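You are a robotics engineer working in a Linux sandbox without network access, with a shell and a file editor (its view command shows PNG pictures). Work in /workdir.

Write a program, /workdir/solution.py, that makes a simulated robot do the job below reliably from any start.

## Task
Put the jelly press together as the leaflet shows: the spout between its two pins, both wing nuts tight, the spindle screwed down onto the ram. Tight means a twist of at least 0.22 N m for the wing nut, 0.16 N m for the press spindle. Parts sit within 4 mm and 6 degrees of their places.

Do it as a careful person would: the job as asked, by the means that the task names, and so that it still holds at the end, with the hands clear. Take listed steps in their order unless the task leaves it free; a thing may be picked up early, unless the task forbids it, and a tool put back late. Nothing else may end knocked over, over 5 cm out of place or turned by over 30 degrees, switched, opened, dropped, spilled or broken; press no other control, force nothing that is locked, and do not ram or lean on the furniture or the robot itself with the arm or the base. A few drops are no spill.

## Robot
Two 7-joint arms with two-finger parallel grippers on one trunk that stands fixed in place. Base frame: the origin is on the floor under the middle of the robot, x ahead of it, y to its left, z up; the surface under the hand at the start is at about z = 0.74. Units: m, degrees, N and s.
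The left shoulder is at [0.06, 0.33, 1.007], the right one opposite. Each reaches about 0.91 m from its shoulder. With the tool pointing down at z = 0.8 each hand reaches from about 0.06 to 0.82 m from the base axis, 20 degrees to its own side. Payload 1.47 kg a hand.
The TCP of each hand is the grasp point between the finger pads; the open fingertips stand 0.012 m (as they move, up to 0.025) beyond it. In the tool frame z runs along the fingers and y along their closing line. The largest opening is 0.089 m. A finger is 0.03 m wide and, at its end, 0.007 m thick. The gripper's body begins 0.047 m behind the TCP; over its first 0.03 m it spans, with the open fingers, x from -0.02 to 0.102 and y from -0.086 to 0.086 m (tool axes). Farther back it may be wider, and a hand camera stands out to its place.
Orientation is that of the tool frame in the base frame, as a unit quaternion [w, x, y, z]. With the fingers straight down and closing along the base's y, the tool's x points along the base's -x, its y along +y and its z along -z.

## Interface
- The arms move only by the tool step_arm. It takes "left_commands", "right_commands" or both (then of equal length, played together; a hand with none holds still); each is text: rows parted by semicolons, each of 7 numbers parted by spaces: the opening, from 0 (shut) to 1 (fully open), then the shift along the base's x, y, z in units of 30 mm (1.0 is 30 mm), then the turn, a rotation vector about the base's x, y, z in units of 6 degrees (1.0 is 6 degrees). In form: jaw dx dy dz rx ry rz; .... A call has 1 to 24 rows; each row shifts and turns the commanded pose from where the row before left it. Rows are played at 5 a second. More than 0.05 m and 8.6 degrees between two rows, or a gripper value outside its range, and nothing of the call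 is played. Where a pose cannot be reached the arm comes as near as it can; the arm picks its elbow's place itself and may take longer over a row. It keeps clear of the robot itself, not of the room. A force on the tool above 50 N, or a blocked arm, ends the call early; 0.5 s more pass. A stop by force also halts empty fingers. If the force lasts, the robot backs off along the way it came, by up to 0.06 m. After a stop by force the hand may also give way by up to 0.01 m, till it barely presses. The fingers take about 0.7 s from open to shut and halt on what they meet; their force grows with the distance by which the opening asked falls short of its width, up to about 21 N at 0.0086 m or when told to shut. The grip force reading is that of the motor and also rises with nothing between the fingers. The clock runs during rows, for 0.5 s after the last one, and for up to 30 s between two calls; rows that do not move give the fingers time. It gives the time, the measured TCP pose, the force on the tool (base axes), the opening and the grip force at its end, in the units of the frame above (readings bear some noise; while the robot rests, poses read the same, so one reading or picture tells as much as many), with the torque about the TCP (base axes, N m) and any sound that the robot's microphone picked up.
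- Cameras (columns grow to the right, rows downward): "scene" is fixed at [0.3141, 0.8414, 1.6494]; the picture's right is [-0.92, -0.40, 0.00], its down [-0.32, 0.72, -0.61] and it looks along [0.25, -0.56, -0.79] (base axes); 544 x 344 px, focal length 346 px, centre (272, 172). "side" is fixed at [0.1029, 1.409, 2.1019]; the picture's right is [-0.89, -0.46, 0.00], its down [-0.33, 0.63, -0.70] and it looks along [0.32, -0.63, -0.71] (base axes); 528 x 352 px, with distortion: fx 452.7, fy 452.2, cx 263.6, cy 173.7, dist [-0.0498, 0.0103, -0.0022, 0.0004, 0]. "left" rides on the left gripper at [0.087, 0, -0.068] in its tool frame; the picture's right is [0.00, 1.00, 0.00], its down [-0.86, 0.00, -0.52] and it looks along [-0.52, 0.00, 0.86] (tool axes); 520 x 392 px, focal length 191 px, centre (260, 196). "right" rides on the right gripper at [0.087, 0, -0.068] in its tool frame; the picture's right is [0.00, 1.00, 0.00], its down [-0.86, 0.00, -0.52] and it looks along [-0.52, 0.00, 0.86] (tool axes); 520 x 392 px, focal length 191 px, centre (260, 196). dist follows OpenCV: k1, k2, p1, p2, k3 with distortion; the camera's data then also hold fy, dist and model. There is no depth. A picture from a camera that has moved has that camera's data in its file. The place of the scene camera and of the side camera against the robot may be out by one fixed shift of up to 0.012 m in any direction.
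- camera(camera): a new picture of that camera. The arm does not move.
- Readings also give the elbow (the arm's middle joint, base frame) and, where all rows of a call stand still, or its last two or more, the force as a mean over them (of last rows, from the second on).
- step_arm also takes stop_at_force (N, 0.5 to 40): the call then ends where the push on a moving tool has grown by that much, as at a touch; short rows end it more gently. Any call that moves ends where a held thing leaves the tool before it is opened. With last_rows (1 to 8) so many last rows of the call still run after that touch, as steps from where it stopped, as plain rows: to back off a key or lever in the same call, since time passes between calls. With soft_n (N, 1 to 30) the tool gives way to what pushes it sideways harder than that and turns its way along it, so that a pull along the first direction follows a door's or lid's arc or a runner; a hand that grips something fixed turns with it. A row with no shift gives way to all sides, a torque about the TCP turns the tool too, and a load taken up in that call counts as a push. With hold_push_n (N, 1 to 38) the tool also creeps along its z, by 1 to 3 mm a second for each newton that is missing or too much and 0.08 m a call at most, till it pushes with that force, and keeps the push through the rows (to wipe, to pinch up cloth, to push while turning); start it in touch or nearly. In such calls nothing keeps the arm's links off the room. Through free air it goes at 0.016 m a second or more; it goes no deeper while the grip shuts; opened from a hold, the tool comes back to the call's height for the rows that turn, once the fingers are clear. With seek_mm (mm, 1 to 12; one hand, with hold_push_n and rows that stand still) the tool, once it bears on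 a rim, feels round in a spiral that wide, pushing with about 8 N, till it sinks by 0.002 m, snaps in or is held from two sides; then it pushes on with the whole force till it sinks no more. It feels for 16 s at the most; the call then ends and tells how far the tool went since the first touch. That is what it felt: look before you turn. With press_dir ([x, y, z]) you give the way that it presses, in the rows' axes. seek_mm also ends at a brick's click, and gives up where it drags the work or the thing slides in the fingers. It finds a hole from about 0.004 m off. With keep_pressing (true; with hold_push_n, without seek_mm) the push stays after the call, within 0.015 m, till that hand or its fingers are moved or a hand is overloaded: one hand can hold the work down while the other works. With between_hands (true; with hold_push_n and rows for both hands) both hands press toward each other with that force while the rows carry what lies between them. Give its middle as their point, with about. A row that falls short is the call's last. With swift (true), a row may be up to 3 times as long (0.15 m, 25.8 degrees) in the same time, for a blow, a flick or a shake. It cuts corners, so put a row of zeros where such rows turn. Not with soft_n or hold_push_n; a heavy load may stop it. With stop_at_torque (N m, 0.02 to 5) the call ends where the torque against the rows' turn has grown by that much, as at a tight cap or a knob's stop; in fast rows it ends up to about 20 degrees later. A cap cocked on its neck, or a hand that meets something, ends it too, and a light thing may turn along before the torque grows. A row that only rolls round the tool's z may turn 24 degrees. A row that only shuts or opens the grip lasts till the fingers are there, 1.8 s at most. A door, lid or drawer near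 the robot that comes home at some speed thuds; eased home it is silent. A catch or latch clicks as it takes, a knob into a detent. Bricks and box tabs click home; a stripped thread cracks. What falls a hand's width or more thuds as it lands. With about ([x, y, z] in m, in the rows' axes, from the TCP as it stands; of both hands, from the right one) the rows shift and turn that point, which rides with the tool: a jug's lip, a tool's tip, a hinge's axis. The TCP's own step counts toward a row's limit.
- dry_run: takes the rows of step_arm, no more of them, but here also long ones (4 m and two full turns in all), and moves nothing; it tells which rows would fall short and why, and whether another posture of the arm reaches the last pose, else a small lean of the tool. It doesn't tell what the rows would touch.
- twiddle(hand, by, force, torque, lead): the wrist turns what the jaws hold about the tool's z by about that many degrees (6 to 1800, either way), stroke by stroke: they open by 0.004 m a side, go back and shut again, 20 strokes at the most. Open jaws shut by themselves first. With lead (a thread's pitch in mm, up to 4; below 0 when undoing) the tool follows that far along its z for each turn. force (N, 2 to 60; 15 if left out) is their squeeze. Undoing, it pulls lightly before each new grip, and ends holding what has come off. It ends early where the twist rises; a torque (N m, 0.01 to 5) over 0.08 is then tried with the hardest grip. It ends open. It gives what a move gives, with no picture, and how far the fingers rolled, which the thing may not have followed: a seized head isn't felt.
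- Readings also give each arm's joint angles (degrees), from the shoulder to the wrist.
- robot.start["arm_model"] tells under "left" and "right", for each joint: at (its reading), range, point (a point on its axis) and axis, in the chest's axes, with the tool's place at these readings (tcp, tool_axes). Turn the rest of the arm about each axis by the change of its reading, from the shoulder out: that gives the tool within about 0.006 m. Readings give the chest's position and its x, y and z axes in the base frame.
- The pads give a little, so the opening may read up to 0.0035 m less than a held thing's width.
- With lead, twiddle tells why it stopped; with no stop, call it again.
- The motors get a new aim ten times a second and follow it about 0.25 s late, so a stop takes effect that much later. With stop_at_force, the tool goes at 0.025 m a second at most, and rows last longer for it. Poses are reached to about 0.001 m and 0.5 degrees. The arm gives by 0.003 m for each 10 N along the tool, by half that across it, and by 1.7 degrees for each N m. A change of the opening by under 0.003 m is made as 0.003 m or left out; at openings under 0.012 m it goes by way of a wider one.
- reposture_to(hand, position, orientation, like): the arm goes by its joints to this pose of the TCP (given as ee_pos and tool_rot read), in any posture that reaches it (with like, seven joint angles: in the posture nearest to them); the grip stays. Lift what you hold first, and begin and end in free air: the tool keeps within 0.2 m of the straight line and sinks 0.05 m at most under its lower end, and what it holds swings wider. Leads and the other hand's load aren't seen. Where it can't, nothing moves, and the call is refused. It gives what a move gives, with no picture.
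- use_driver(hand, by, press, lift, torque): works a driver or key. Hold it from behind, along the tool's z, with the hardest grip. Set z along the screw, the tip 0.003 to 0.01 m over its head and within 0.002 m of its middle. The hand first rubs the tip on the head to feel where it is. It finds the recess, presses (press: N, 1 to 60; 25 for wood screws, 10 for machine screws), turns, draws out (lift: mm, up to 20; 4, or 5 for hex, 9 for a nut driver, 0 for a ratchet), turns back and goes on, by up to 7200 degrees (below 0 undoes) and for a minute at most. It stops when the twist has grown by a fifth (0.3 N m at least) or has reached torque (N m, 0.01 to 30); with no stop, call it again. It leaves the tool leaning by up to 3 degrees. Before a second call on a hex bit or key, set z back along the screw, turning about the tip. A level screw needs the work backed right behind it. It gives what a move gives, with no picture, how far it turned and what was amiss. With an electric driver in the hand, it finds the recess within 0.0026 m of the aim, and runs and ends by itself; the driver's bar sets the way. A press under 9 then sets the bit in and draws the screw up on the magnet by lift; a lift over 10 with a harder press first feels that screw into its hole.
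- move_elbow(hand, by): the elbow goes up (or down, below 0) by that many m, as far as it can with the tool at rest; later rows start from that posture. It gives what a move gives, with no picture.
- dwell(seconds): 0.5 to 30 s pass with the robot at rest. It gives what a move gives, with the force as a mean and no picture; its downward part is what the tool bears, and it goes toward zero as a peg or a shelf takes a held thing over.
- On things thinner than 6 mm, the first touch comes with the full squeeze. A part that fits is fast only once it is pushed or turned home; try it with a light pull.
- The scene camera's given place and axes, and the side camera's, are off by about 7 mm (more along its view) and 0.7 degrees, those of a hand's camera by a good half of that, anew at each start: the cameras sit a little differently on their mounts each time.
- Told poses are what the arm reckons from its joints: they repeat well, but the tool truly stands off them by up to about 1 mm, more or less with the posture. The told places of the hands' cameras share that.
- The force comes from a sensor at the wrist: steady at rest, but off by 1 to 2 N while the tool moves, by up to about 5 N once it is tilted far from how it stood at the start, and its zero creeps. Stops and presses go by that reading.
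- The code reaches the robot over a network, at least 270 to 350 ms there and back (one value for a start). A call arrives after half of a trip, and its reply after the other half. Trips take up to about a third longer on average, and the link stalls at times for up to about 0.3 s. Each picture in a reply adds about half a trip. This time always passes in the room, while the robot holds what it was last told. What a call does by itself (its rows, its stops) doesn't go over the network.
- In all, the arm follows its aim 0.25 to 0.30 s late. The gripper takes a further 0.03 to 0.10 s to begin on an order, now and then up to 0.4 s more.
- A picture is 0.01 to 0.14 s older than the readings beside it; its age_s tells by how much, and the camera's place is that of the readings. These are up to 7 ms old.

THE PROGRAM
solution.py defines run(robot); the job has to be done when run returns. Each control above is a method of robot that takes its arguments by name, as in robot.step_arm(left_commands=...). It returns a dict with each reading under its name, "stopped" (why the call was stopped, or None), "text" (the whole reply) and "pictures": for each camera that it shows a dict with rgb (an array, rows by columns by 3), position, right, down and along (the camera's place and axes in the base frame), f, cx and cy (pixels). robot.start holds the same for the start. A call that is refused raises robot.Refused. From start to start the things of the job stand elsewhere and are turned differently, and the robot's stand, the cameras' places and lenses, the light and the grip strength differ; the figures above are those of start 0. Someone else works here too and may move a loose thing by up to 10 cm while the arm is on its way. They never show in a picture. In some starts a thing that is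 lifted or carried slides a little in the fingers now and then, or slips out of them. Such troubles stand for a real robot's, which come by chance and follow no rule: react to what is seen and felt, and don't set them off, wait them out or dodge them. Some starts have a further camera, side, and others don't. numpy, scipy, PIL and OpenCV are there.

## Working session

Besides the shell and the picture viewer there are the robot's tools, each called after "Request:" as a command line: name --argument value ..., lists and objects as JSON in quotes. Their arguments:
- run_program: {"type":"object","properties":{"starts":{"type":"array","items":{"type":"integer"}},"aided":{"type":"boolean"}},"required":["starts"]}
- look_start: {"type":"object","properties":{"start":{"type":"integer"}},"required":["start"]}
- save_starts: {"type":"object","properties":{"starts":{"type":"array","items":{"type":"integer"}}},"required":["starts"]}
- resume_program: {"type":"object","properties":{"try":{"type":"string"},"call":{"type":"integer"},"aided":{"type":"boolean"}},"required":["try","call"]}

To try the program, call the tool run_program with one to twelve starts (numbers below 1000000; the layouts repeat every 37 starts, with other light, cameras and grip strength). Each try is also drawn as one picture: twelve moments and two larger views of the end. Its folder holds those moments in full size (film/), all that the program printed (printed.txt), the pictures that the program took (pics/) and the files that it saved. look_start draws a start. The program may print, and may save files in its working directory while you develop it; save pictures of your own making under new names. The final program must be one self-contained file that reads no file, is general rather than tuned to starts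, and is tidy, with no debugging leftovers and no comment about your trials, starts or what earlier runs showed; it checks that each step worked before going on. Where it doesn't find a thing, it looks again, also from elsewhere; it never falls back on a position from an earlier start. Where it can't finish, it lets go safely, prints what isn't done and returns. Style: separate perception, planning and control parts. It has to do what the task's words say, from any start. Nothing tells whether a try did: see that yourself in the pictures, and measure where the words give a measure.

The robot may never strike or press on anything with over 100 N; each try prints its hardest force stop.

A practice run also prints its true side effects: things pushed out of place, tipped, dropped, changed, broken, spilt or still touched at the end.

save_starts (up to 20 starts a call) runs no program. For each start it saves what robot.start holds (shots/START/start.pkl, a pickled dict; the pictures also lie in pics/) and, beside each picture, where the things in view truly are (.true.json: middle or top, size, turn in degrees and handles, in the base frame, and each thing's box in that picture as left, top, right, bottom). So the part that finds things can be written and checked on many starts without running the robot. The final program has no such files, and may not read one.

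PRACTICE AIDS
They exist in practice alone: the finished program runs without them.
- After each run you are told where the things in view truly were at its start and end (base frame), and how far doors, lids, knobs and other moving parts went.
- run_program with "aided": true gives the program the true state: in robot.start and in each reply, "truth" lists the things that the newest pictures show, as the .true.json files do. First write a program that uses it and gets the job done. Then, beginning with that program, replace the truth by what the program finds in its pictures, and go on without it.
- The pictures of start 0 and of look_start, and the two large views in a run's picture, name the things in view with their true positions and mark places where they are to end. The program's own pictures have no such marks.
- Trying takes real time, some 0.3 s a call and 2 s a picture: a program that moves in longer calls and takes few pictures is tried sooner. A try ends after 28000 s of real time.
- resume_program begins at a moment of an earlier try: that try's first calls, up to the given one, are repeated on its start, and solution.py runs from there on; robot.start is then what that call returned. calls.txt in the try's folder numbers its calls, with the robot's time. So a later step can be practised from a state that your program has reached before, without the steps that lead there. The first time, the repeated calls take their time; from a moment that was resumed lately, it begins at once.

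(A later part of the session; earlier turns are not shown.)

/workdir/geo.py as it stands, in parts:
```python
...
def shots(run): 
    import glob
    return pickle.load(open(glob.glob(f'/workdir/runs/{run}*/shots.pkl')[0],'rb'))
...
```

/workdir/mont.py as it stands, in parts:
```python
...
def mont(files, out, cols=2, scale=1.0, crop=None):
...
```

```bash
cd /workdir; cat src/a_geometry.py src/b_parts.py src/c_fit.py
```

```text
"""Assemble the jelly press in the order of its leaflet.

The file has five parts: geometry (poses and part models), perception (finding the parts in
pictures), planning (reach, clearance, choice of grips), control (arm motions and touches) and
the job itself. Lengths are in metres and angles in radians unless a name says otherwise.
"""
import itertools
from collections import namedtuple

import cv2
import numpy as np
from scipy import ndimage
from scipy.spatial import ConvexHull

# =============================================================================================
# Geometry
# =============================================================================================

MM = 0.001
DEG = np.pi / 180
TABLE = 0.74
X, Y, Z = np.eye(3)
HANDS = ("left", "right")


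def norm(v):
    return np.linalg.norm(v, axis=-1)


def unit(v):
    v = np.asarray(v, float)
    return v / np.maximum(norm(v), 1e-12)[..., None]


def wrap(angle, period=2 * np.pi):
    return (angle + period / 2) % period - period / 2


def heading(angle):
    return np.array([np.cos(angle), np.sin(angle), 0.0])


def azimuth(v):
    return np.arctan2(v[1], v[0])


def turn(vector):
    """The pose that turns by a rotation vector."""
    pose = np.eye(4)
    pose[:3, :3] = cv2.Rodrigues(np.asarray(vector, float))[0]
    return pose


def turn_vector(pose):
    r = pose[:3, :3]
    axis = np.array([r[2, 1] - r[1, 2], r[0, 2] - r[2, 0], r[1, 0] - r[0, 1]]) / 2
    sine, cosine = norm(axis), (np.trace(r) - 1) / 2
    if sine < 1e-3 and cosine < 0:
        return cv2.Rodrigues(np.ascontiguousarray(r))[0].ravel()
    return axis * (np.arctan2(sine, cosine) / sine if sine > 1e-9 else 1.0)


def shift(x=0.0, y=0.0, z=0.0):
    pose = np.eye(4)
    pose[:3, 3] = x, y, z
    return pose


def place(x, y, z, yaw=0.0):
    return shift(x, y, z) @ turn(Z * yaw)


def inverse(pose):
    out = np.eye(4)
    out[:3, :3] = pose[:3, :3].T
    out[:3, 3] = -pose[:3, :3].T @ pose[:3, 3]
    return out


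def carry(pose, points):
    return np.asarray(points) @ pose[:3, :3].T + pose[:3, 3]


def origin(pose):
    return pose[:3, 3]


def yaw_of(pose):
    return azimuth(pose[:3, 0])


def tilt_of(pose):
    return np.arccos(np.clip(pose[2, 2], -1, 1))


def turned_about(point, vector):
    """The motion that turns by a rotation vector about a point."""
    return shift(*point) @ turn(vector) @ shift(*-np.asarray(point))


def polygon(apothem, sides, first_side=0.0):
    angles = first_side + (np.arange(sides) - 0.5) * 2 * np.pi / sides
    return apothem / np.cos(np.pi / sides) * np.c_[np.cos(angles), np.sin(angles)]


def prism(outline, low, high):
    """Corners of an upright prism; this and the next three helpers take millimetres."""
    return MM * np.array([(x, y, z) for z in (low, high) for x, y in outline], float)


def box(xs, ys, zs):
    return MM * np.array(list(itertools.product(xs, ys, zs)), float)


def lathe(*profile, sides=24, at=(0, 0)):
    """Corners of a round body given as (radius, height) pairs."""
    rim = polygon(2 / (1 + 1 / np.cos(np.pi / sides)), sides)
    return MM * np.array([(*(r * p + at), z) for r, z in profile for p in rim])


def wall(inner, outer, low, high):
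    """The convex pieces of a wall between two closed outlines."""
    return [prism([inner[i - 1], inner[i], outer[i], outer[i - 1]], low, high)
            for i in range(len(inner))]


def repeated(solids, count):
    return [carry(turn(Z * 2 * np.pi * i / count), s) for i in range(count) for s in solids]


class Shape:
    """A rigid body made of convex solids, with points sampled on its edges and faces."""

    def __init__(self, solids, spacing=4 * MM):
        self.solids = [np.asarray(s) for s in solids]
        self.corners = np.vstack(self.solids)
        self.middle = (self.corners.min(0) + self.corners.max(0)) / 2
        self.radius = norm(self.corners - self.middle).max()
        hulls = [ConvexHull(s) for s in self.solids]
        planes = [np.unique(h.equations.round(6), axis=0) for h in hulls]
        self.planes = np.vstack(planes)
        self.first_plane = np.cumsum([0] + [len(p) for p in planes[:-1]])
        self._sample_edges(hulls, spacing)
        self._sample_faces(hulls, spacing)

    def _sample_edges(self, hulls, spacing):
        rows = []
        for hull in hulls:
            for i, neighbours in enumerate(hull.neighbors):
                for j in neighbours[neighbours > i]:
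                    n1, n2 = hull.equations[[i, j], :3]
                    if n1 @ n2 > 0.9995:
                        continue
                    a, b = hull.points[np.intersect1d(hull.simplices[i], hull.simplices[j])]
                    count = max(1, round(norm(b - a) / spacing))
                    rows += [(a + (b - a) * (k + 0.5) / count, unit(b - a), n1, n2)
                             for k in range(count)]
        points, along, n1, n2 = np.array(rows).transpose(1, 0, 2)
        out, across = unit(n1 + n2), unit(n1 - n2)
        around = np.linspace(0, 2 * np.pi, 12, endpoint=False) + 0.1
        buried = sum(self.distance(points + 0.3 * MM * (np.cos(a) * out + np.sin(a) * across)) < 0
                     for a in around)
        alone = np.array([(np.cos(a) * out + np.sin(a) * across) for a in around])
        own = ((np.sum(alone * n1, -1) < 0) & (np.sum(alone * n2, -1) < 0)).sum(0)
        keep = (buried <= own) | (buried < 5) | ((buried > 7) & (buried < 11))
        self.edges, self.along = points[keep], along[keep]
        self.normals = n1[keep], n2[keep]
        self.sharp = np.sum(n1 * n2, 1)[keep] < 0.6

    def _sample_faces(self, hulls, spacing):
        corners = np.vstack([h.points[h.simplices] for h in hulls])
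        normals = np.vstack([h.equations[:, :3] for h in hulls])
        area = norm(np.cross(corners[:, 1] - corners[:, 0], corners[:, 2] - corners[:, 0])) / 2
        count = int(area.sum() / (1.25 * spacing) ** 2) + 1
        face = np.searchsorted(np.cumsum(area), (np.arange(count) + 0.5) * area.sum() / count)
        weights = np.random.default_rng(0).dirichlet(np.ones(3), count)
        points = np.einsum("ni,nij->nj", weights, corners[face])
        keep = self.distance(points + 0.3 * MM * normals[face]) > 0
        self.faces, self.face_normals = points[keep], normals[face][keep]
        self.cloud = np.vstack([self.faces, self.edges, self.corners])

    def distance(self, points):
        """A lower bound of each point's distance from the body; negative inside it."""
        heights = points @ self.planes[:, :3].T + self.planes[:, 3]
        return np.maximum.reduceat(heights, self.first_plane, axis=1).min(1)

    def hides(self, eye, points, grow=-0.3 * MM):
        """Which points the body, grown by a margin, hides from the eye."""
        planes = self.planes.astype(np.float32)
        start = (planes[:, :3] @ eye + planes[:, 3] - grow).astype(np.float32)
        rate = (points - eye).astype(np.float32) @ planes[:, :3].T
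        crossing = -start / np.where(np.abs(rate) < 1e-9, 1e-9, rate)
        enter = np.maximum.reduceat(np.where(rate <= -1e-9, crossing, 0), self.first_plane, axis=1)
        leave = np.minimum.reduceat(np.where(rate > -1e-9, crossing, 1), self.first_plane, axis=1)
        return (np.maximum(enter, 0) < np.minimum(leave, 1)).any(1)

    def outline(self, eye):
        """Indices of the edge points that show as lines from the eye."""
        sight = eye - self.edges
        first, second = (np.sum(n * sight, 1) > 0 for n in self.normals)
        index = np.flatnonzero((first != second) | (first & self.sharp))
        return index[~self.hides(eye, self.edges[index])]


def finger_length(opening):
    """How far the fingertips stand beyond the TCP."""
    return np.sqrt(0.055 ** 2 - (opening / 2 - 0.009) ** 2) - 0.0299


def finger_solids(opening):
    """Both fingers with their links, in the tool frame."""
    pad, tip = opening / 2 / MM, finger_length(opening) / MM
    side = [box((-15, 15), (pad, pad + 7), (tip - 8, tip)),
            box((-15, 15), (pad, pad + 12.5), (tip - 46, tip - 7)),
            MM * np.array([(x, pad + y, tip - z) for x in (-14, 14)
                           for y, z in ((4, 40), (13, 40), (26, 52), (43, 60), (42, 70), (4, 66))]),
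            MM * np.array([(x, y, z) for x in (-14, 14)
                           for y, z in ((pad + 3, tip - 46), (12, -76), (50, -85),
                                        (pad + 42, tip - 68))])]
    return side + [s * (1, -1, 1) for s in side]


PALM = [np.vstack([box((-22, 27), (-52, 52), (-46,)), box((-26, 32), (-54, 54), (-66,))])]
SHAPES={}


# =============================================================================================
# Perception: pictures, and fitting part models to their edges
# =============================================================================================

CAMERA_ON_TOOL = np.array([[0.0, -0.8560, -0.5170, 0.0866],
                           [1.0, 0.0, 0.0, 0.0],
                           [0.0, -0.5170, 0.8560, -0.0675],
                           [0.0, 0.0, 0.0, 1.0]])

# Expected spread of a pose along and about the base's axes; zero pins that freedom.
FLAT = np.array([0.02, 0.02, 0, 0, 0, 0.3])
ROUND = np.array([0.02, 0.02, 0, 0, 0, 0])
LOOSE = np.array([0.02, 0.02, 0.01, 0.2, 0.2, 0.3])
PINNED = np.zeros(6)
MOUNT_SPREAD = np.array([4 * MM] * 3 + [0.4 * DEG] * 3)


class Thing:
    """A part in the room: its kind, its model and where it is believed to be."""

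    def __init__(self, kind, pose, shape=None):
        self.kind, self.pose = kind, pose
        self.shape = shape or SHAPES[kind]
        self.fitted = False

    @property
    def middle(self):
        return carry(self.pose, self.shape.middle)

    @property
    def cloud(self):
        return carry(self.pose, self.shape.cloud)

    def moved(self, pose):
        return Thing(self.kind, pose, self.shape)

    def hides(self, eye, points, grow=-0.3 * MM):
        rays, offset = points - eye, self.middle - eye
        along = np.clip(rays @ offset / np.sum(rays * rays, 1), 0, 1)
        near = norm(rays * along[:, None] - offset) < self.shape.radius + abs(grow)
        hidden = np.zeros(len(points), bool)
        if near.any():
            back = inverse(self.pose)
            hidden[near] = self.shape.hides(carry(back, eye), carry(back, points[near]), grow)
        return hidden


class Lens:
    """How a hand's camera truly sits against its told place."""

    def __init__(self):
        self.error = np.eye(4)


class View:
    """One picture from a hand's camera."""

    def __init__(self, picture, lens, opening):
        self.rgb = np.asarray(picture["rgb"], np.float32) / 255
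        self.lens, self.opening = lens, opening
        self.focal = picture["f"]
        self.centre = np.array([picture["cx"], picture["cy"]]) - 0.5
        self.told = np.eye(4)
        self.told[:3] = np.array([picture[k] for k in ("right", "down", "along", "position")]).T
        self.tool = self.told @ inverse(CAMERA_ON_TOOL)
        self._hand = None

    @property
    def pose(self):
        return self.told @ self.lens.error

    @property
    def eye(self):
        return origin(self.pose)

    def project(self, points):
        """Pixel places and depths of points."""
        local = carry(inverse(self.pose), points)
        depth = np.maximum(local[..., 2], 1e-3)
        return self.centre + self.focal * local[..., :2] / depth[..., None], depth

    def slopes(self, points):
        """How the pixel places of points change as these move: one 2 x 3 matrix for each."""
        pixels, depth = self.project(points)
        axes = self.pose[:3, :3].T
        return ((self.focal * axes[:2] - (pixels - self.centre)[..., None] * axes[2])
                / depth[:, None, None])

    def at_height(self, pixels, z):
        """Where the rays through pixels meet a level plane."""
        flat = (np.asarray(pixels, float) - self.centre) / self.focal
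        rays = np.concatenate([flat, np.ones_like(flat[..., :1])], -1) @ self.pose[:3, :3].T
        return self.eye + rays * ((z - self.eye[2]) / np.minimum(rays[..., 2], -1e-3))[..., None]

    def sample(self, image, pixels, how=cv2.INTER_LINEAR):
        grid = np.asarray(pixels, np.float32)
        flat = grid.reshape(-1, 2)
        padded = np.zeros((-(-len(flat) // 512) * 512 + 512, 2), np.float32)
        padded[:len(flat)] = flat
        values = cv2.remap(image, padded.reshape(-1, 512, 2), None, how,
                           borderMode=cv2.BORDER_REPLICATE)
        return values.reshape(-1, *image.shape[2:])[:len(flat)].reshape(
            grid.shape[:-1] + image.shape[2:])

    def silhouette(self, solids):
        mask = np.zeros(self.rgb.shape[:2], np.uint8)
        for solid in solids:
            pixels, depth = self.project(solid)
            if (depth > 0.01).sum() > 2:
                hull = cv2.convexHull((pixels[depth > 0.01] * 8).round().astype(np.int32))
                cv2.fillConvexPoly(mask, hull, 1, shift=3)
        return mask

    @property
    def hand(self):
        """The pixels that the camera's own gripper covers."""
        if self._hand is None:
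            solids = [carry(self.tool, s) for s in finger_solids(self.opening) + PALM]
            self._hand = cv2.dilate(self.silhouette(solids), np.ones((7, 7), np.uint8))
        return self._hand

    def shows(self, points, others=()):
        """Which points lie in the picture, clear of the gripper and of other things."""
        pixels, depth = self.project(points)
        limit = np.array(self.rgb.shape[1::-1]) - 5
        seen = (depth > 0.03) & np.all((pixels > 4) & (pixels < limit), -1)
        seen &= self.sample(self.hand, pixels, cv2.INTER_NEAREST) == 0
        for other in others:
            seen[seen] = ~other.hides(self.eye, points[seen])
        return seen


def visible_edges(view, thing, others):
    """Indices of the thing's edge points that should show in the view."""
    index = thing.shape.outline(carry(inverse(thing.pose), view.eye))
    points = carry(thing.pose, thing.shape.edges[index])
    return index[view.shows(points, [o for o in others if o is not thing])]


def edge_normals(view, thing, index):
    """Edge points in the room, their pixel places, picture normals and the normals' slopes."""
    points = carry(thing.pose, thing.shape.edges[index])
    slopes = view.slopes(points)
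    tangent = np.einsum("nij,nj->ni", slopes, thing.shape.along[index] @ thing.pose[:3, :3].T)
    normal = unit(tangent[:, ::-1] * (1, -1))
    return points, view.project(points)[0], normal, np.einsum("ni,nij->nj", normal, slopes)


def find_edges(view, pixels, normal, reach):
    """Offset and contrast of the likeliest picture edge across each expected one."""
    steps = np.arange(-np.ceil(2 * reach) - 2, np.ceil(2 * reach) + 2.1, 0.5)
    line = pixels[:, None] + steps[:, None] * normal[:, None]
    side = (normal[:, ::-1] * (1, -1))[:, None]
    colours = sum(view.sample(view.rgb, line + k * side, cv2.INTER_CUBIC) for k in (-1, 0, 1)) / 3
    light = 0.15 + (colours[:, 3:] + colours[:, :-3]).mean(-1) / 2
    contrast = norm(colours[:, 3:] - colours[:, :-3])
    steps = steps[:-3] + 0.75
    before, here, after = contrast[:, :-2], contrast[:, 1:-1], contrast[:, 2:]
    relative = here / light[:, 1:-1]
    merit = np.where((here >= before) & (here > after),
                     relative / (relative + 0.4) * np.exp(-0.5 * (steps[1:-1] / reach) ** 2), 0)
    best = np.arange(len(pixels)), merit.argmax(1)
    bend = np.minimum((before - 2 * here + after)[best], -1e-6)
    offset = steps[1:-1][best[1]] + np.clip(0.25 * (before - after)[best] / bend, -0.25, 0.25)
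    return offset, np.where(merit[best] > 0, relative[best], 0)


def twist_rows(slopes, points, centre):
    return np.hstack([slopes, np.cross(points - centre, slopes)])


def twisted(pose, step, centre):
    return shift(*step[:3]) @ turned_about(centre, step[3:]) @ pose


def fit(things, views, spreads=FLAT, others=(), reaches=(4, 3, 2, 1.4, 1, 1), lenses=()):
    """Move things, and any given lenses, until their edges lie on those in the pictures."""
    spreads = np.broadcast_to(spreads, (len(things), 6))
    spread = np.concatenate([*spreads, *[MOUNT_SPREAD] * len(lenses)])
    total = np.zeros(len(spread))
    shown = {}
    for count, reach in enumerate(reaches):
        matrix, vector = np.zeros((len(spread),) * 2), np.zeros(len(spread))
        for (i, thing), view in itertools.product(enumerate(things), views):
            if count % 3 == 0:
                shown[i, view] = visible_edges(view, thing, [*things, *others])
            if len(shown[i, view]) < 4:
                continue
            points, pixels, normal, slopes = edge_normals(view, thing, shown[i, view])
            offset, contrast = find_edges(view, pixels, normal, reach)
            weight = (contrast ** 2 / (contrast ** 2 + 0.05)
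                      / (1 + (offset / (0.6 * reach)) ** 2) ** 2 / reach ** 2)
            rows = np.zeros((len(points), len(spread)))
            rows[:, 6 * i:6 * i + 6] = twist_rows(slopes, points, thing.middle)
            if view.lens in lenses:
                k = 6 * (len(things) + lenses.index(view.lens))
                rows[:, k:k + 6] = -twist_rows(slopes @ view.pose[:3, :3],
                                               carry(inverse(view.pose), points), 0)
            matrix += rows.T @ (rows * weight[:, None])
            vector += rows.T @ (offset * weight)
        step = spread * np.linalg.solve(matrix * np.outer(spread, spread) + np.eye(len(spread)),
                                        vector * spread - total / np.maximum(spread, 1e-9))
        total += step
        steps = step.reshape(-1, 6)
        for thing, move in zip(things, steps):
            thing.pose = twisted(thing.pose, move, thing.middle)
        for lens, move in zip(lenses, steps[len(things):]):
            lens.error = lens.error @ twisted(np.eye(4), move, np.zeros(3))


def edge_support(thing, views, others=()):
    """The share of the thing's expected edges that the pictures confirm, and their number."""
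    marks = [np.zeros(0)]
    for view in views:
        index = visible_edges(view, thing, others)
        if len(index):
            _, pixels, normal, _ = edge_normals(view, thing, index)
            offset, contrast = find_edges(view, pixels, normal, 1.0)
            marks.append(contrast ** 2 / (contrast ** 2 + 0.03) * np.exp(-(offset / 1.0) ** 2))
    marks = np.concatenate(marks)
    return marks.sum() / (len(marks) + 5), len(marks)
```

```bash
cd /workdir; cat ex.py ex2.py kin.py dev.py pm.py geo.py truth.py mont.py
```

```text
import numpy as np, pickle, os, time
from scipy.spatial.transform import Rotation as Rot
DOWN=np.array([[-1.,0,0],[0,1,0],[0,0,-1]])
def Rz(a): return Rot.from_euler('z',a,degrees=True).as_matrix()
def Ry(a): return Rot.from_euler('y',a,degrees=True).as_matrix()
def Rx(a): return Rot.from_euler('x',a,degrees=True).as_matrix()
def q2R(q): return Rot.from_quat([q[1],q[2],q[3],q[0]]).as_matrix()
class B:
    def __init__(s,robot):
        s.r=robot; s.last=robot.start; s.jaw={'left':1.,'right':1.}; s.shots=[]
    def pose(s,h): return np.array(s.last[h+'_ee_pos']),q2R(s.last[h+'_tool_rot'])
    def rows(s,h,p,R,step=0.045,ang=8.0,jaw=None):
        p0,R0=s.pose(h)
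        d=np.array(p)-p0; rv=Rot.from_matrix(R@R0.T).as_rotvec(degrees=True)
        n=int(max(1,np.ceil(np.linalg.norm(d)/step),np.ceil(np.linalg.norm(rv)/ang)))
        j=s.jaw[h] if jaw is None else jaw
        return [[j,*(d/n/0.03),*(rv/n/6)] for _ in range(n)]
    def play(s,h,rows,show=False,**k):
        for i in range(0,len(rows),24):
            t='; '.join(' '.join('%.5f'%v for v in r) for r in rows[i:i+24])
            s.last=s.r.step_arm(**{h+'_commands':t},**k)
            s.jaw[h]=rows[min(i+23,len(rows)-1)][0]
            if show: print(s.last['text'], list(s.last['pictures']))
            if s.last['stopped']: print('STOPPED',s.last['stopped']); break
        return s.last
    def go(s,h,p,R,show=False,step=0.045,ang=8.0,jaw=None,**k):
        s.play(h,s.rows(h,p,R,step,ang,jaw),show,**k)
        p1,R1=s.pose(h)
        print(h,'go',np.round(p,4),'err mm',np.round((p1-p)*1e3,1),'deg',np.round(Rot.from_matrix(R1@R.T).as_rotvec(degrees=True),2),'q',s.last[h+'_joint angles'],'t',s.last['clock'])
    def cam_at(s,h,c,R,**k):
        s.go(h,np.array(c)-R@np.array([0.087,0,-0.068]),R,**k)
    def snap(s,c,tag=''):
        r=s.r.camera(camera=c)
        p=dict(r['pictures'][c]); p['tag']=tag; p['cam']=c
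        p['read']={k:v for k,v in r.items() if k not in('pictures','text')}
        s.shots.append(p); return p
    def save(s,n='shots.pkl'): pickle.dump(s.shots,open(n,'wb'))
import cv2
def tool(yaw,pitch=0,lean=0,lean_dir=0):
    # yaw: azimuth of the camera's forward direction; pitch>0 looks more ahead
    a=np.radians(lean_dir)
    L=Rot.from_rotvec(np.radians(lean)*np.array([np.sin(a),-np.cos(a),0])).as_matrix()
    return L@Rz(yaw)@Ry(-pitch)@DOWN
def split(R):
    z=R[:,2]; ax=np.cross([0,0,-1],z); n=np.linalg.norm(ax)
    sw=ax/n*np.arctan2(n,-z[2]) if n>1e-9 else np.zeros(3)
    U=Rot.from_rotvec(-sw).as_matrix()@R
    return sw,np.arctan2(-U[1,0],-U[0,0])
class B2(B):
    def __init__(s,robot):
        super().__init__(robot); s.k={h:Kin(robot.start['arm_model'][h]) for h in('left','right')}
    def q(s,h): return np.radians(s.last[h+'_joint angles'])
    def path(s,h,p,R,step=0.045,ang=8.0):
        p0,R0=s.pose(h); sw0,y0=split(R0); sw1,y1=split(R); best=None
        d=(y1-y0+np.pi)%(2*np.pi)-np.pi
        for dy in (d,d-np.sign(d)*2*np.pi):
            n=int(max(1,np.ceil(np.linalg.norm(p-p0)/step),np.ceil(np.degrees(np.hypot(abs(dy),np.linalg.norm(sw1-sw0)))*1.1/ang)))
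            P=[(p0+(p-p0)*t,Rot.from_rotvec(sw0+(sw1-sw0)*t).as_matrix()@Rz(np.degrees(y0+dy*t))@DOWN) for t in np.linspace(0,1,n+1)]
            q=s.q(h); worst=0
            for a,b in P[1:]:
                q,e=s.k[h].ik(q,a,b); worst=max(worst,e)
            c=worst*1000+max(0,abs(np.degrees(q[6]))-172)+n*0.001
            if best is None or c<best[0]: best=(c,P,q)
        return best
    def go(s,h,p,R,show=False,step=0.045,ang=8.0,jaw=None,force=False,**k):
        p=np.array(p,float)
        c,P,q=s.path(h,p,R,step,ang)
        if c>3 and not force: print('SKIP',h,p,round(c,1),np.degrees(q).round()); return False
        j=s.jaw[h] if jaw is None else jaw
        rows=[[j,*((b[0]-a[0])/0.03),*(Rot.from_matrix(b[1]@a[1].T).as_rotvec(degrees=True)/6)] for a,b in zip(P,P[1:])]
        s.play(h,rows,show,**k)
        p1,R1=s.pose(h)
        print(h,np.round(p,3),'err',np.round((p1-p)*1e3,1),np.round(Rot.from_matrix(R1@R.T).as_rotvec(degrees=True),1),'q',s.last[h+'_joint angles'],'pred',np.degrees(q).round().astype(int),'t',s.last['clock'])
        return True
    def view(s,h,c,dist,R,via=None):
        al=R@np.array([-0.517,0,0.856]); p=np.array(c)-al*dist-R@np.array([0.087,0,-0.068])
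        if via:
            p0,R0=s.pose(h)
            if p0[2]<via-0.005: s.go(h,[p0[0],p0[1],via],R0)
            if p[2]<via and not s.go(h,[p[0],p[1],via],R): return
        if s.go(h,p,R): s.snap(h,str(np.round(c,3)))
class Kin:
    def __init__(s,m,chest=(0,0,1.0071)):
        s.q0=np.radians(m['at']); s.P=np.array(m['point'])+chest; s.W=np.array(m['axis']); s.W/=np.linalg.norm(s.W,axis=1)[:,None]
        s.t0=np.array(m['tcp'])+chest; s.R0=np.array(m['tool_axes']).T; s.lim=np.radians(m['range'])
    def fk(s,q):
        R=np.eye(3); t=np.zeros(3); ps=[];ws=[]
        for p,w,d in zip(s.P,s.W,q-s.q0):
            ps.append(R@p+t); ws.append(R@w)
            r=cv2.Rodrigues(w*d)[0]; t=t+R@(p-r@p); R=R@r
        tcp=R@s.t0+t; ps=np.array(ps); ws=np.array(ws)
        return tcp,R@s.R0,np.vstack([np.cross(ws,tcp-ps).T,ws.T]),ps
    def ik(s,q,p,R,n=30):
        for _ in range(n):
            t,r,J,_=s.fk(q)
            e=np.r_[p-t,cv2.Rodrigues(R@r.T)[0].ravel()]
            if np.linalg.norm(e)<1e-4: break
            d=J.T@np.linalg.solve(J@J.T+1e-4*np.eye(6),e)
            q=np.clip(q+d*min(1,0.3/np.abs(d).max()),s.lim[:,0],s.lim[:,1])
        return q,np.linalg.norm(e)
import glob,pickle,time,sys
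exec(''.join(open(f).read() for f in sorted(glob.glob('/workdir/src/*.py'))))
np.set_printoptions(precision=4,suppress=True,linewidth=170)
def draw(view,things,scale=3,crop=None,others=None,gamma=1):
    im=cv2.resize((view.rgb[...,::-1]**gamma*255).astype(np.uint8),None,fx=scale,fy=scale,interpolation=cv2.INTER_CUBIC)
    P=[]
    for t in things:
        i=visible_edges(view,t,things if others is None else others)
        if not len(i): continue
        _,px,n,_=edge_normals(view,t,i); P.append(px)
        for p,m in zip((px+0.5)*scale-0.5,n):
            d=np.array([m[1],-m[0]])*1.5
            cv2.line(im,tuple(((p-d)*8).astype(int)),tuple(((p+d)*8).astype(int)),(255,255,0),1,cv2.LINE_AA,3)
    if crop is not None:
        c=(view.project(crop[0])[0]*scale).astype(int); h=crop[1]
        im=cv2.copyMakeBorder(im,2*h,2*h,2*h,2*h,0); c=np.clip(c,-h,np.array([520,392])*scale+h).astype(int); im=im[c[1]+h:c[1]+3*h,c[0]+h:c[0]+3*h]
    return im[::-1,::-1].copy()
# parametric dev models
def holed(r,outer_r,lo,hi,at=(0,0),n=12):
    return wall(polygon(r,n)+at,polygon(outer_r,n)+at,lo,hi)
def m_ring(ai=44,ao=68,s0=50.5,s1=63.5,sw=16,h=18,fl=3):
    t=np.tan(20*DEG)
    q=lambda a,b:[(a,-a*t),(a,a*t),(b,b*t),(b,-b*t)]
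    return repeated([prism(q(ai,s0),0,h),prism(q(s1,ao),0,h),prism(q(s0,s1),0,fl)]+[prism([(s0,k*sw),(s1,k*sw),(s1,k*s1*t),(s0,k*s0*t)],fl,h) for k in(1,-1)],9)
def m_hoop(ai=60.5,ao=64.5,h=16): return wall(polygon(ai,9),polygon(ao,9),0,h)
def m_pan(ri=87,ro=91,h=20,fl=4,ab=41,hb=12,sl=122,wi=15,wo=18,hs=20):
    a=np.linspace(np.arcsin(wi/ri),2*np.pi-np.arcsin(wi/ri),35); b=np.linspace(np.arcsin(wi/ro),2*np.pi-np.arcsin(wi/ro),35)
    rim=wall(ri*np.c_[np.cos(a),np.sin(a)],ro*np.c_[np.cos(b),np.sin(b)],0,h)[1:]
    return rim+[lathe((ri+1,0),(ri+1,fl),sides=36),prism(polygon(ab,9),fl,hb),box((80,sl),(-wi,wi),(0,fl))]+[box((ri,sl),(k*wi,k*wo),(0,hs)) for k in(1,-1)]
def m_stand(r=100,lo=24,top=38,px=112,pr=8,ph=160,sr=4,sh=190,ex=132,ew=24,ec=10,p1x=23,p1y=96,p2x=62,p2y=-73,pinr=3.5,pinh=10,pint=14,elo=24):
    s=[lathe((r,lo),(r,top),sides=40)]
    for k in(1,-1):
        s+=[prism([(k*x,y*m) for x,y in[(90,ew),(ex-ec,ew),(ex-0.3*ec,ew-0.3*ec),(ex,ew-ec)] for m in(1,-1)],elo,top),lathe((pr,top),(pr,ph),at=(k*px,0),sides=16),lathe((sr,ph),(sr,sh),at=(k*px,0),sides=12)]
        s+=[lathe((pinr,top),(pinr,top+pinh),(1.2,top+pint),at=at,sides=8) for at in((k*p1x,-p1y),(k*p2x,-p2y))]
    return s
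def m_yoke(L=128,w0=18,w1=11,xk=20,h=16,hx=112,hr=5,br=14,bi=5.5,bh=22):
    w=lambda x:w0+(w1-w0)*(x-xk)/(L-xk)
    s=holed(bi,br,0,bh,n=16)
    for k in(1,-1):
        s+=[prism([(k*x,m*y) for x,y in[(8,w0),(xk,w0),(hx-6,w(hx-6))] for m in(1,-1)],0,h),prism([(k*x,m*w(x)) for x in(hx+6,L) for m in(1,-1)],0,h),box((-8,8),(k*8,k*w0),(0,h))]
        s+=[prism([(k*x,m*y) for x in(hx-6,hx+6) for y in(6,w(x))],0,h) for m in(1,-1)]
        s+=holed(hr,8.6,0,h,(k*hx,0))
    return s
def m_ram(r=48,h=14,sr=14,cr=15,ch=91,top=96): return [lathe((r,0),(r,h),sides=32),lathe((sr,h),(sr,ch)),lathe((cr,ch),(cr,top))]
def m_stave(w=15.5,t=6,hb=79,tw=14,tt=3,hc=91,cw=12,ct=1.5,top=95):
    return [box((-w,w),(-t,t),(0,hb)),np.vstack([box((-tw,tw),(-tt,tt),(hb,hc)),box((-cw,cw),(-ct,ct),(top,))])]
def m_washer(ri=4.3,ro=11,h=4): return holed(ri,ro,0,h,n=16)
def m_pan(ri=87,ro=91,rb=86,rbi=82,h=20,fl=4,ab=41,hb=12,sl=122,wi=15,wo=18,hs=17,ft=3):
    def arc(r,z):
        a=np.linspace(np.arcsin(wi/r),2*np.pi-np.arcsin(wi/r),35); return np.c_[r*np.cos(a),r*np.sin(a),0*a+z]*MM
    A=np.array([arc(ri,h),arc(ro,h),arc(rb,0),arc(rbi,0)])
    rim=[A[:,i:i+2].reshape(-1,3) for i in range(34)]
    return rim+[lathe((rbi+2,0),(rbi+2,fl),sides=36),prism(polygon(ab,9),fl,hb),box((80,sl),(-wi,wi),(0,fl))]+[box((rbi+1,sl),(k*wi,k*wo),(0,hs)) for k in(1,-1)]
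import pickle,numpy as np,cv2
def ray(p,u,v): 
    r=np.array(p['along'])+np.array(p['right'])*(u-p['cx'])/p['f']+np.array(p['down'])*(v-p['cy'])/p['f']; return np.array(p['position']),r/np.linalg.norm(r)
def tri(rs):
    A=sum(np.eye(3)-np.outer(r,r) for o,r in rs); b=sum((np.eye(3)-np.outer(r,r))@o for o,r in rs); return np.linalg.solve(A,b)
def onz(p,u,v,z):
    o,r=ray(p,u,v); return o+r*(z-o[2])/r[2]
def proj(p,X):
    d=np.asarray(X,float)-p['position']; z=d@p['along']
    return np.stack([p['cx']+p['f']*(d@p['right'])/z,p['cy']+p['f']*(d@p['down'])/z],-1)
def start(s): return pickle.load(open(f'/workdir/shots/{s}/start.pkl','rb'))
def shots(run): 
    import glob
    return pickle.load(open(glob.glob(f'/workdir/runs/{run}*/shots.pkl')[0],'rb'))
def ortho(p,c,z,half=0.1,n=800):
    xs=np.linspace(c[0]+half,c[0]-half,n); ys=np.linspace(c[1]+half,c[1]-half,n)
    X=np.stack([*np.meshgrid(xs,ys,indexing='ij'),np.full((n,n),z)],-1)
    uv=proj(p,X).astype(np.float32)
    return cv2.remap(p['rgb'][...,::-1].copy(),uv[...,0],uv[...,1],cv2.INTER_CUBIC)
def plane(p,o,ex,ey,xr,yr,ppm=4,grid=10,gamma=1.0,label=2):
    """rectify onto plane o+ex*x+ey*y (mm ranges); y up"""
    xs=np.arange(xr[0],xr[1],1/ppm); ys=np.arange(yr[1],yr[0],-1/ppm)
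    X=np.asarray(o)+xs[None,:,None]*1e-3*np.asarray(ex)+ys[:,None,None]*1e-3*np.asarray(ey)
    uv=(proj(p,X)-0.5).astype(np.float32)
    im=cv2.remap(p['rgb'][...,::-1].copy(),uv[...,0],uv[...,1],cv2.INTER_CUBIC)
    im=(255*(im/255.)**gamma).astype(np.uint8)
    if grid:
        ov=im.copy()
        for x in range(int(np.ceil(xr[0]/grid))*grid,int(xr[1]),grid):
            u=int((x-xr[0])*ppm); cv2.line(ov,(u,0),(u,im.shape[0]),(255,255,0) if x else (255,0,255),1)
        for y in range(int(np.ceil(yr[0]/grid))*grid,int(yr[1]),grid):
            v=int((yr[1]-y)*ppm); cv2.line(ov,(0,v),(im.shape[1],v),(255,255,0) if y else (255,0,255),1)
        im=cv2.addWeighted(ov,0.35,im,0.65,0)
        for x in range(int(np.ceil(xr[0]/grid/label))*grid*label,int(xr[1]),grid*label): cv2.putText(im,str(x),(int((x-xr[0])*ppm)-8,12),0,0.4,(0,0,255),1)
        for y in range(int(np.ceil(yr[0]/grid/label))*grid*label,int(yr[1]),grid*label): cv2.putText(im,str(y),(0,int((yr[1]-y)*ppm)+4),0,0.4,(0,0,255),1)
    return im
import json,glob
def things(s):
    out={}
    for f in sorted(glob.glob(f'/workdir/shots/{s}/pics/*.true.json')):
        for t in json.load(open(f))['things']:
            out[(t['name'],tuple(t['centre']))]=t
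    return list(out.values())
if __name__=='__main__':
    import collections,os
    by=collections.defaultdict(list)
    for s in range(37):
        if not os.path.exists(f'shots/{s}'): continue
        for t in things(s): by[t['name']].append((s,t))
    for n,l in by.items():
        print('==',n,len(l))
        for s,t in l:
            if n=='oak stave' and t['tilt']==0 and abs(t['centre'][2]-l[0][1]['centre'][2])<0.03: continue
            print(s,{k:v for k,v in t.items() if k not in('name','box')})
import sys, cv2, numpy as np
def mont(files, out, cols=2, scale=1.0, crop=None):
    ims=[]
    for f in files:
        im=cv2.imread(f) if isinstance(f,str) else f
        if crop: im=im[crop[1]:crop[3],crop[0]:crop[2]]
        im=cv2.resize(im,None,fx=scale,fy=scale,interpolation=cv2.INTER_CUBIC)
        ims.append(im)
    h=max(i.shape[0] for i in ims); w=max(i.shape[1] for i in ims)
    rows=(len(ims)+cols-1)//cols
    M=np.zeros((rows*h,cols*w,3),np.uint8)
    for k,i in enumerate(ims):
        r,c=divmod(k,cols); M[r*h:r*h+i.shape[0],c*w:c*w+i.shape[1]]=i
    cv2.imwrite(out,M)
if __name__=='__main__':
    mont(sys.argv[4:],sys.argv[1],int(sys.argv[2]),float(sys.argv[3]))
```

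```bash
cd /workdir; cat dims.py d3.py sol_a.py; ls runs runs/006_start70 runs/006_start70/pics | head -80; cat shots/0/pics/000_scene.true.json | head -60
```

```text
from dev import *
exec(open('pm.py').read())
import inspect
from geo import shots
from mont import mont
def defaults(f): return {k:v.default for k,v in inspect.signature(f).parameters.items()}
def make(f,d,pose,sp=3*MM):
    t=Thing(f.__name__,pose,Shape(f(**d),sp)); t.f=f; t.d=dict(d); t.sp=sp; return t
def fitdims(things,views,free,spreads=FLAT,others=(),reach=1.2,it=3,prior=2.0):
    """things share one model; refine dims with poses"""
    t0=things[0]
    for _ in range(it):
        sh=t0.shape; V=sh.corners
        # each edge sample as interpolation of two corners
        A=np.zeros((len(sh.edges),2),int); T=np.zeros(len(sh.edges))
        for k,(p,a) in enumerate(zip(sh.edges,sh.along)):
            s=(V-p)@a; on=norm(V-p-s[:,None]*a)<1e-7
            i=np.flatnonzero(on&(s<0)); j=np.flatnonzero(on&(s>0)); i=i[s[i].argmax()]; j=j[s[j].argmin()]
            A[k]=i,j; T[k]=-s[i]/(s[j]-s[i])
        D=[]
        for n in free:
            dv=(np.vstack(t0.f(**{**t0.d,n:t0.d[n]+0.01}))-V)/0.01
            D.append(dv[A[:,0]]*(1-T[:,None])+dv[A[:,1]]*T[:,None])
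        D=np.array(D); N=len(free)+6*len(things); H=np.zeros((N,N)); g=np.zeros(N); res=[]
        for k,t in enumerate(things):
            for v in views:
                i=visible_edges(v,t,[*things,*others])
                if len(i)<4: continue
                p,px,n,sl=edge_normals(v,t,i); o,c=find_edges(v,px,n,reach)
                w=c**2/(c**2+0.05)/(1+(o/(0.6*reach))**2)**2
                R=np.zeros((len(i),N)); R[:,:len(free)]=np.einsum('dnj,nj->nd',D[:,i]@t.pose[:3,:3].T,sl); R[:,len(free)+6*k:len(free)+6*k+6]=twist_rows(sl,p,t.middle)
                H+=R.T@(R*w[:,None]); g+=R.T@(o*w); res+=list(o[c>0.2])
        s=np.r_[[prior]*len(free),np.tile(spreads,len(things))]
        C=np.linalg.inv(H*np.outer(s,s)+np.eye(N)); st=s*(C@(g*s)); sd=s*np.sqrt(np.diag(C))
        for n,x in zip(free,st): t0.d[n]+=x
        sh=Shape(t0.f(**t0.d),t0.sp)
        for k,t in enumerate(things):
            t.pose=twisted(t.pose,st[len(free)+6*k:len(free)+6*k+6],t.middle); t.shape=sh; t.d=t0.d
    print(t0.kind,' '.join('%s=%.2f(%.2f)'%(n,t0.d[n],e) for n,e in zip(free,sd)),'mad',np.median(np.abs(res)).round(2))
from dims import *
from geo import plane
S=shots('006'); L,P=pickle.load(open('d2.pkl','rb'))
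V=[View(s,L[s['cam']],0.0887) for s in S]
A=[make(globals()[k],d,p,3*MM if k!='m_stave' else 2*MM) for k,d,p in P]
ring,pan,hoop,stand,yoke,ram=A[:6]; st=A[6:]
def cal(i):
    p=dict(S[i]); T=V[i].pose; p.update(right=T[:3,0],down=T[:3,1],along=T[:3,2],position=T[:3,3]); return p
near=lambda t,r=0.35:[v for v in V if norm(v.eye-t.middle)<r]
if __name__=='__main__':
  mont([draw(V[2],[pan],3,(pan.middle,300)),draw(V[27],[stand],3,(stand.middle-Z*0.07,300),gamma=0.7),
   plane(cal(30),[0.305,-0.25,0.749],[1,0,0],[0,1,0],(-30,30),(-30,30),10,5), plane(cal(24),[0.3656,-0.3297,0.835],heading(25*DEG),heading(115*DEG),(-30,30),(-30,30),10,5),
   plane(cal(21),[0.545,-0.25,0.835],[1,0,0],[0,1,0],(-40,40),(-40,40),7.5,5,0.6),plane(cal(33),[0.53,-0.25,0.74],[1,0,0],[0,0,1],(-60,60),(-10,110),5,5,0.6)],'v/a.png',3)
  for v in V: v.rgb=v.rgb**2.0
  for reach in(1,):
    fitdims([ring],near(ring),['ai','ao','s0','s1','sw','h','fl'],others=A,reach=reach)
    fitdims([pan],near(pan),['ri','ro','rb','rbi','h','ab','hb','sl','wi','wo','hs'],others=A,reach=reach)
    fitdims([hoop],near(hoop),['ai','ao','h'],others=A,reach=reach)
    fitdims([stand],near(stand,.45),['r','lo','top','px','pr','ph','sr','ex','ew','ec','p1x','p1y','p2x','p2y','pinr','pinh','pint','elo'],others=A,reach=reach)
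    fitdims([yoke],near(yoke,.5),['L','w0','w1','h','hx','hr','br','bi','bh'],others=A,reach=reach)
    fitdims([ram],near(ram),['r','h','sr','cr','ch','top'],spreads=ROUND,others=A,reach=reach)
    fitdims(st,V,['w','t','hb','tw','tt','hc','cw','ct','top'],others=A,reach=reach)
def run(robot):
    b=B2(robot); h='left'
    # gripper seen from the other hand
    b.go('left',[0.42,0.12,1.08],tool(-90))
    b.go('right',[0.42,-0.2,1.12],tool(90,59))
    for yaw,jaw in ((-180,1),(-180,0.15),(-90,0.15),(90,0.15)):
        b.go('left',[0.42,0.03,1.08],tool(yaw),jaw=jaw); b.play('left',[[jaw,0,0,0,0,0,0]]*3); b.snap('right',str((b.last['left_ee_pos'],b.last['left_tool_rot'],b.last['left_grip_width']))); b.snap('left')
        print(b.last['left_grip_width'],b.last['left_grasp_force'])
    b.go('right',[0.42,-0.35,1.12],tool(90,0))
    # small moves
    b.go('left',[0.45,0.30,1.05],tool(90))
    for d in (0,0,0.3,0.3,0.3,-0.3,-0.6,1,1,-2,0,5,-5,0):
        p0,R0=b.pose(h); b.play(h,[[0.15,d/30,0,0,0,0,0]]); p1,R1=b.pose(h)
        print('small',d,np.round((p1-p0)*1e3,1),b.last['left_tool_rot'])
    for d in (-3,-10,-20,-20,20,20,10,3):
        p0,R0=b.pose(h); b.play(h,[[0.15,0,0,d/30,0,0,0]]); p1,R1=b.pose(h)
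        print('z',d,np.round((p1-p0)*1e3,1),b.last['left_tool_rot'])
    for d in (-3,-10,-20,-20,20,20,10,3):
        p0,R0=b.pose(h); b.play(h,[[0.15,0,0,d/30/4,0,0,0]]*4+[[0.15,0,0,0,0,0,0]]*2); p1,R1=b.pose(h)
        print('zslow',d,np.round((p1-p0)*1e3,1),b.last['left_tool_rot'],b.last['left_contact_force'])
    print(b.last['text'])
    for j in (0,0.05,0.1,0.13,0.16,0.2,0.3,0.5,0.1):
        b.play(h,[[j,0,0,0,0,0,0]]); print(j,b.last['left_grip_width'],b.last['left_grasp_force'],b.last['clock'])
    b.save()
runs:
003_start14
004_start0
005_start33
006_start70
007_start70

runs/006_start70:
calls.txt
film
film.png
pics
printed.txt
shots.pkl
solution.py

runs/006_start70/pics:
000_left.json
000_left.png
000_right.json
000_right.png
000_scene.json
000_scene.png
000_side.json
000_side.png
009_left.json
009_left.png
014_left.json
014_left.png
019_left.json
019_left.png
024_left.json
024_left.png
029_left.json
029_left.png
035_left.json
035_left.png
041_left.json
041_left.png
046_left.json
046_left.png
051_left.json
051_left.png
056_left.json
056_left.png
061_left.json
061_left.png
066_left.json
066_left.png
071_left.json
071_left.png
076_left.json
076_left.png
080_left.json
080_left.png
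085_left.json
085_left.png
090_left.json
090_left.png
095_left.json
095_left.png
101_right.json
101_right.png
106_right.json
106_right.png
112_right.json
112_right.png
117_right.json
117_right.png
121_right.json
121_right.png
127_right.json
127_right.png
133_right.json
133_right.png
139_right.json
139_right.png
144_right.json
144_right.png
149_right.json
{"time_s": 0.0, "things": [{"name": "jelly press stand", "centre": [0.703, 0.205, 0.835], "size": [0.272, 0.212, 0.19], "yaw": -10.0, "tilt": 0, "foot_top_z": [0.74, 0.93], "box": [208, 115, 281, 196]}, {"name": "juice pan", "centre": [0.55, 0.505, 0.75], "size": [0.183, 0.214, 0.02], "yaw": 171.0, "tilt": 0, "foot_top_z": [0.74, 0.76], "box": [214, 230, 282, 305]}, {"name": "socket ring", "centre": [0.797, 0.439, 0.749], "size": [0.143, 0.14, 0.018], "yaw": 174.0, "tilt": 0, "foot_top_z": [0.74, 0.758], "box": [155, 196, 204, 240]}, {"name": "oak stave", "centre": [0.504, 0.053, 0.787], "size": [0.031, 0.012, 0.095], "yaw": 27.0, "tilt": 0, "foot_top_z": [0.74, 0.835], "box": [311, 137, 322, 158]}, {"name": "oak stave", "centre": [0.442, 0.063, 0.787], "size": [0.031, 0.012, 0.095], "yaw": 38.0, "tilt": 0, "foot_top_z": [0.74, 0.835], "box": [327, 144, 340, 166]}, {"name": "oak stave", "centre": [0.793, -0.153, 0.787], "size": [0.031, 0.012, 0.095], "yaw": -117.0, "tilt": 0, "foot_top_z": [0.74, 0.835], "box": [259, 79, 267, 102]}, {"name": "oak stave", "centre": [0.441, -0.061, 0.787], "size": [0.031, 0.012, 0.095], "yaw": -76.0, "tilt": 0, "foot_top_z": [0.74, 0.835], "box": [341, 118, 348, 143]}, {"name": "oak stave", "centre": [0.454, 0.175, 0.787], "size": [0.031, 0.012, 0.095], "yaw": -98.0, "tilt": 0, "foot_top_z": [0.74, 0.835], "box": [314, 167, 324, 192]}, {"name": "oak stave", "centre": [0.5, -0.167, 0.787],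 "size": [0.031, 0.012, 0.095], "yaw": 179.0, "tilt": 0, "foot_top_z": [0.74, 0.835], "box": [331, 96, 343, 119]}, {"name": "oak stave", "centre": [0.555, -0.16, 0.787], "size": [0.031, 0.012, 0.095], "yaw": -168.0, "tilt": 0, "foot_top_z": [0.74, 0.835], "box": [317, 94, 327, 116]}, {"name": "oak stave", "centre": [0.629, -0.044, 0.787], "size": [0.031, 0.012, 0.095], "yaw": 80.0, "tilt": 0, "foot_top_z": [0.74, 0.835], "box": [288, 107, 296, 131]}, {"name": "oak stave", "centre": [0.681, -0.136, 0.787], "size": [0.031, 0.012, 0.095], "yaw": 104.0, "tilt": 0, "foot_top_z": [0.74, 0.835], "box": [286, 88, 291, 112]}, {"name": "basket hoop", "centre": [0.741, -0.021, 0.748], "size": [0.135, 0.133, 0.016], "yaw": -97.0, "tilt": 0, "foot_top_z": [0.74, 0.756], "box": [243, 110, 280, 138]}, {"name": "wooden ram", "centre": [0.852, 0.636, 0.788], "size": [0.096, 0.096, 0.096], "yaw": -161.0, "tilt": 0, "foot_top_z": [0.74, 0.836], "box": [104, 247, 142, 285]}, {"name": "press yoke", "centre": [0.504, 0.225, 0.751], "size": [0.256, 0.036, 0.022], "yaw": -94.0, "tilt": 0, "foot_top_z": [0.74, 0.762], "box": [276, 163, 317, 228]}, {"name": "thick washer", "centre": [0.608, -0.244, 0.758], "size": [0.022, 0.022, 0.004], "yaw": -80.0, "tilt": 0, "foot_top_z": [0.756, 0.76]}]}
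```

View /workdir/start0/pics/000_scene.png

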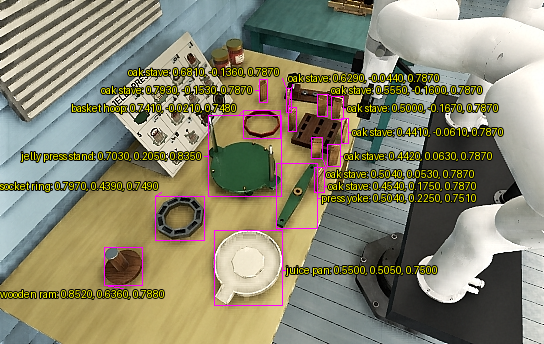

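```bash
cd /workdir; python -c "
from geo import *; from mont import mont
S=shots('006')
for i,s in enumerate(S): print(i,s['cam'],s['tag'],np.round(s['position'],3),np.round(s['along'],2))
mont([S[i]['rgb'][::-1,::-1,::-1].copy() for i in (18,19,20,21,22,23,24,25,29,30,31,32)],'v/a.png',4,0.9)
"
```

```text
0 left [0.43  0.435 0.75 ] [0.429 0.436 0.94 ] [-0. -0. -1.]
1 left [0.43  0.435 0.75 ] [0.43  0.435 0.939] [-0.01  0.   -1.  ]
2 left [0.43  0.435 0.75 ] [0.552 0.457 0.892] [-0.64 -0.11 -0.76]
3 left [0.43  0.435 0.75 ] [0.447 0.339 0.913] [-0.09  0.51 -0.86]
4 left [0.43  0.435 0.75 ] [0.355 0.372 0.913] [ 0.39  0.33 -0.86]
5 left [0.641 0.422 0.75 ] [0.64  0.422 0.909] [ 0.  0. -1.]
6 left [0.641 0.422 0.75 ] [0.641 0.423 0.909] [-0. -0. -1.]
7 left [0.641 0.422 0.75 ] [0.744 0.44  0.869] [-0.65 -0.12 -0.75]
8 left [0.641 0.422 0.75 ] [0.655 0.341 0.886] [-0.09  0.51 -0.86]
9 left [0.641 0.422 0.75 ] [0.577 0.369 0.886] [ 0.4   0.32 -0.86]
10 left [0.579 0.652 0.79 ] [0.596 0.555 0.952] [-0.09  0.51 -0.86]
11 left [0.579 0.652 0.79 ] [0.608 0.488 0.881] [-0.15  0.86 -0.49]
12 left [0.579 0.652 0.79 ] [0.578 0.651 0.979] [ 0. -0. -1.]
13 left [0.572 0.138 0.77 ] [0.574 0.137 1.099] [-0.01  0.   -1.  ]
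14 left [0.572 0.138 0.77 ] [0.572 0.308 1.052] [-0.   -0.52 -0.86]
15 left [0.572 0.138 0.77 ] [0.441 0.247 1.052] [ 0.4  -0.33 -0.86]
16 left [0.572 0.138 0.77 ] [0.604 0.144 0.936] [-0.19 -0.04 -0.98]
17 left [0.308 0.137 0.75 ] [0.308 0.136 0.989] [-0.01  0.   -1.  ]
18 right [ 0.451 -0.25   0.76 ] [ 0.451 -0.25   0.92 ] [-0.  0. -1.]
19 right [ 0.451 -0.25   0.76 ] [ 0.451 -0.355  0.88 ] [ 0.    0.66 -0.75]
20 right [ 0.451 -0.25   0.76 ] [ 0.45  -0.145  0.882] [ 0.   -0.65 -0.76]
21 right [ 0.53 -0.25  0.8 ] [ 0.53  -0.249  0.96 ] [-0. -0. -1.]
22 right [ 0.53 -0.25  0.8 ] [ 0.53  -0.355  0.92 ] [ 0.    0.66 -0.75]
23 right [ 0.53 -0.25  0.8 ] [ 0.53  -0.145  0.92 ] [ 0.   -0.66 -0.75]
24 right [ 0.34 -0.25  0.76] [ 0.34  -0.348  0.873] [-0.    0.66 -0.75]
25 right [ 0.34 -0.25  0.76] [ 0.34  -0.151  0.873] [ 0.   -0.66 -0.75]
26 right [ 0.576 -0.091  0.75 ] [ 0.575 -0.091  0.919] [ 0.   -0.01 -1.  ]
27 right [ 0.576 -0.091  0.75 ] [ 0.576 -0.203  0.876] [ 0.    0.66 -0.75]
28 right [ 0.576 -0.091  0.75 ] [0.58  0.034 0.924] [ 0.04 -0.56 -0.82]
29 right [ 0.365 -0.33   0.81 ] [ 0.365 -0.441  0.938] [ 0.    0.66 -0.75]
30 right [ 0.365 -0.33   0.81 ] [ 0.365 -0.219  0.938] [ 0.   -0.65 -0.76]
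31 right [ 0.495 -0.116  0.76 ] [ 0.496 -0.116  0.91 ] [-0. -0. -1.]
32 right [ 0.495 -0.116  0.76 ] [ 0.495 -0.214  0.872] [-0.    0.66 -0.75]
33 right [ 0.495 -0.116  0.76 ] [ 0.494 -0.017  0.873] [ 0.   -0.66 -0.75]
```

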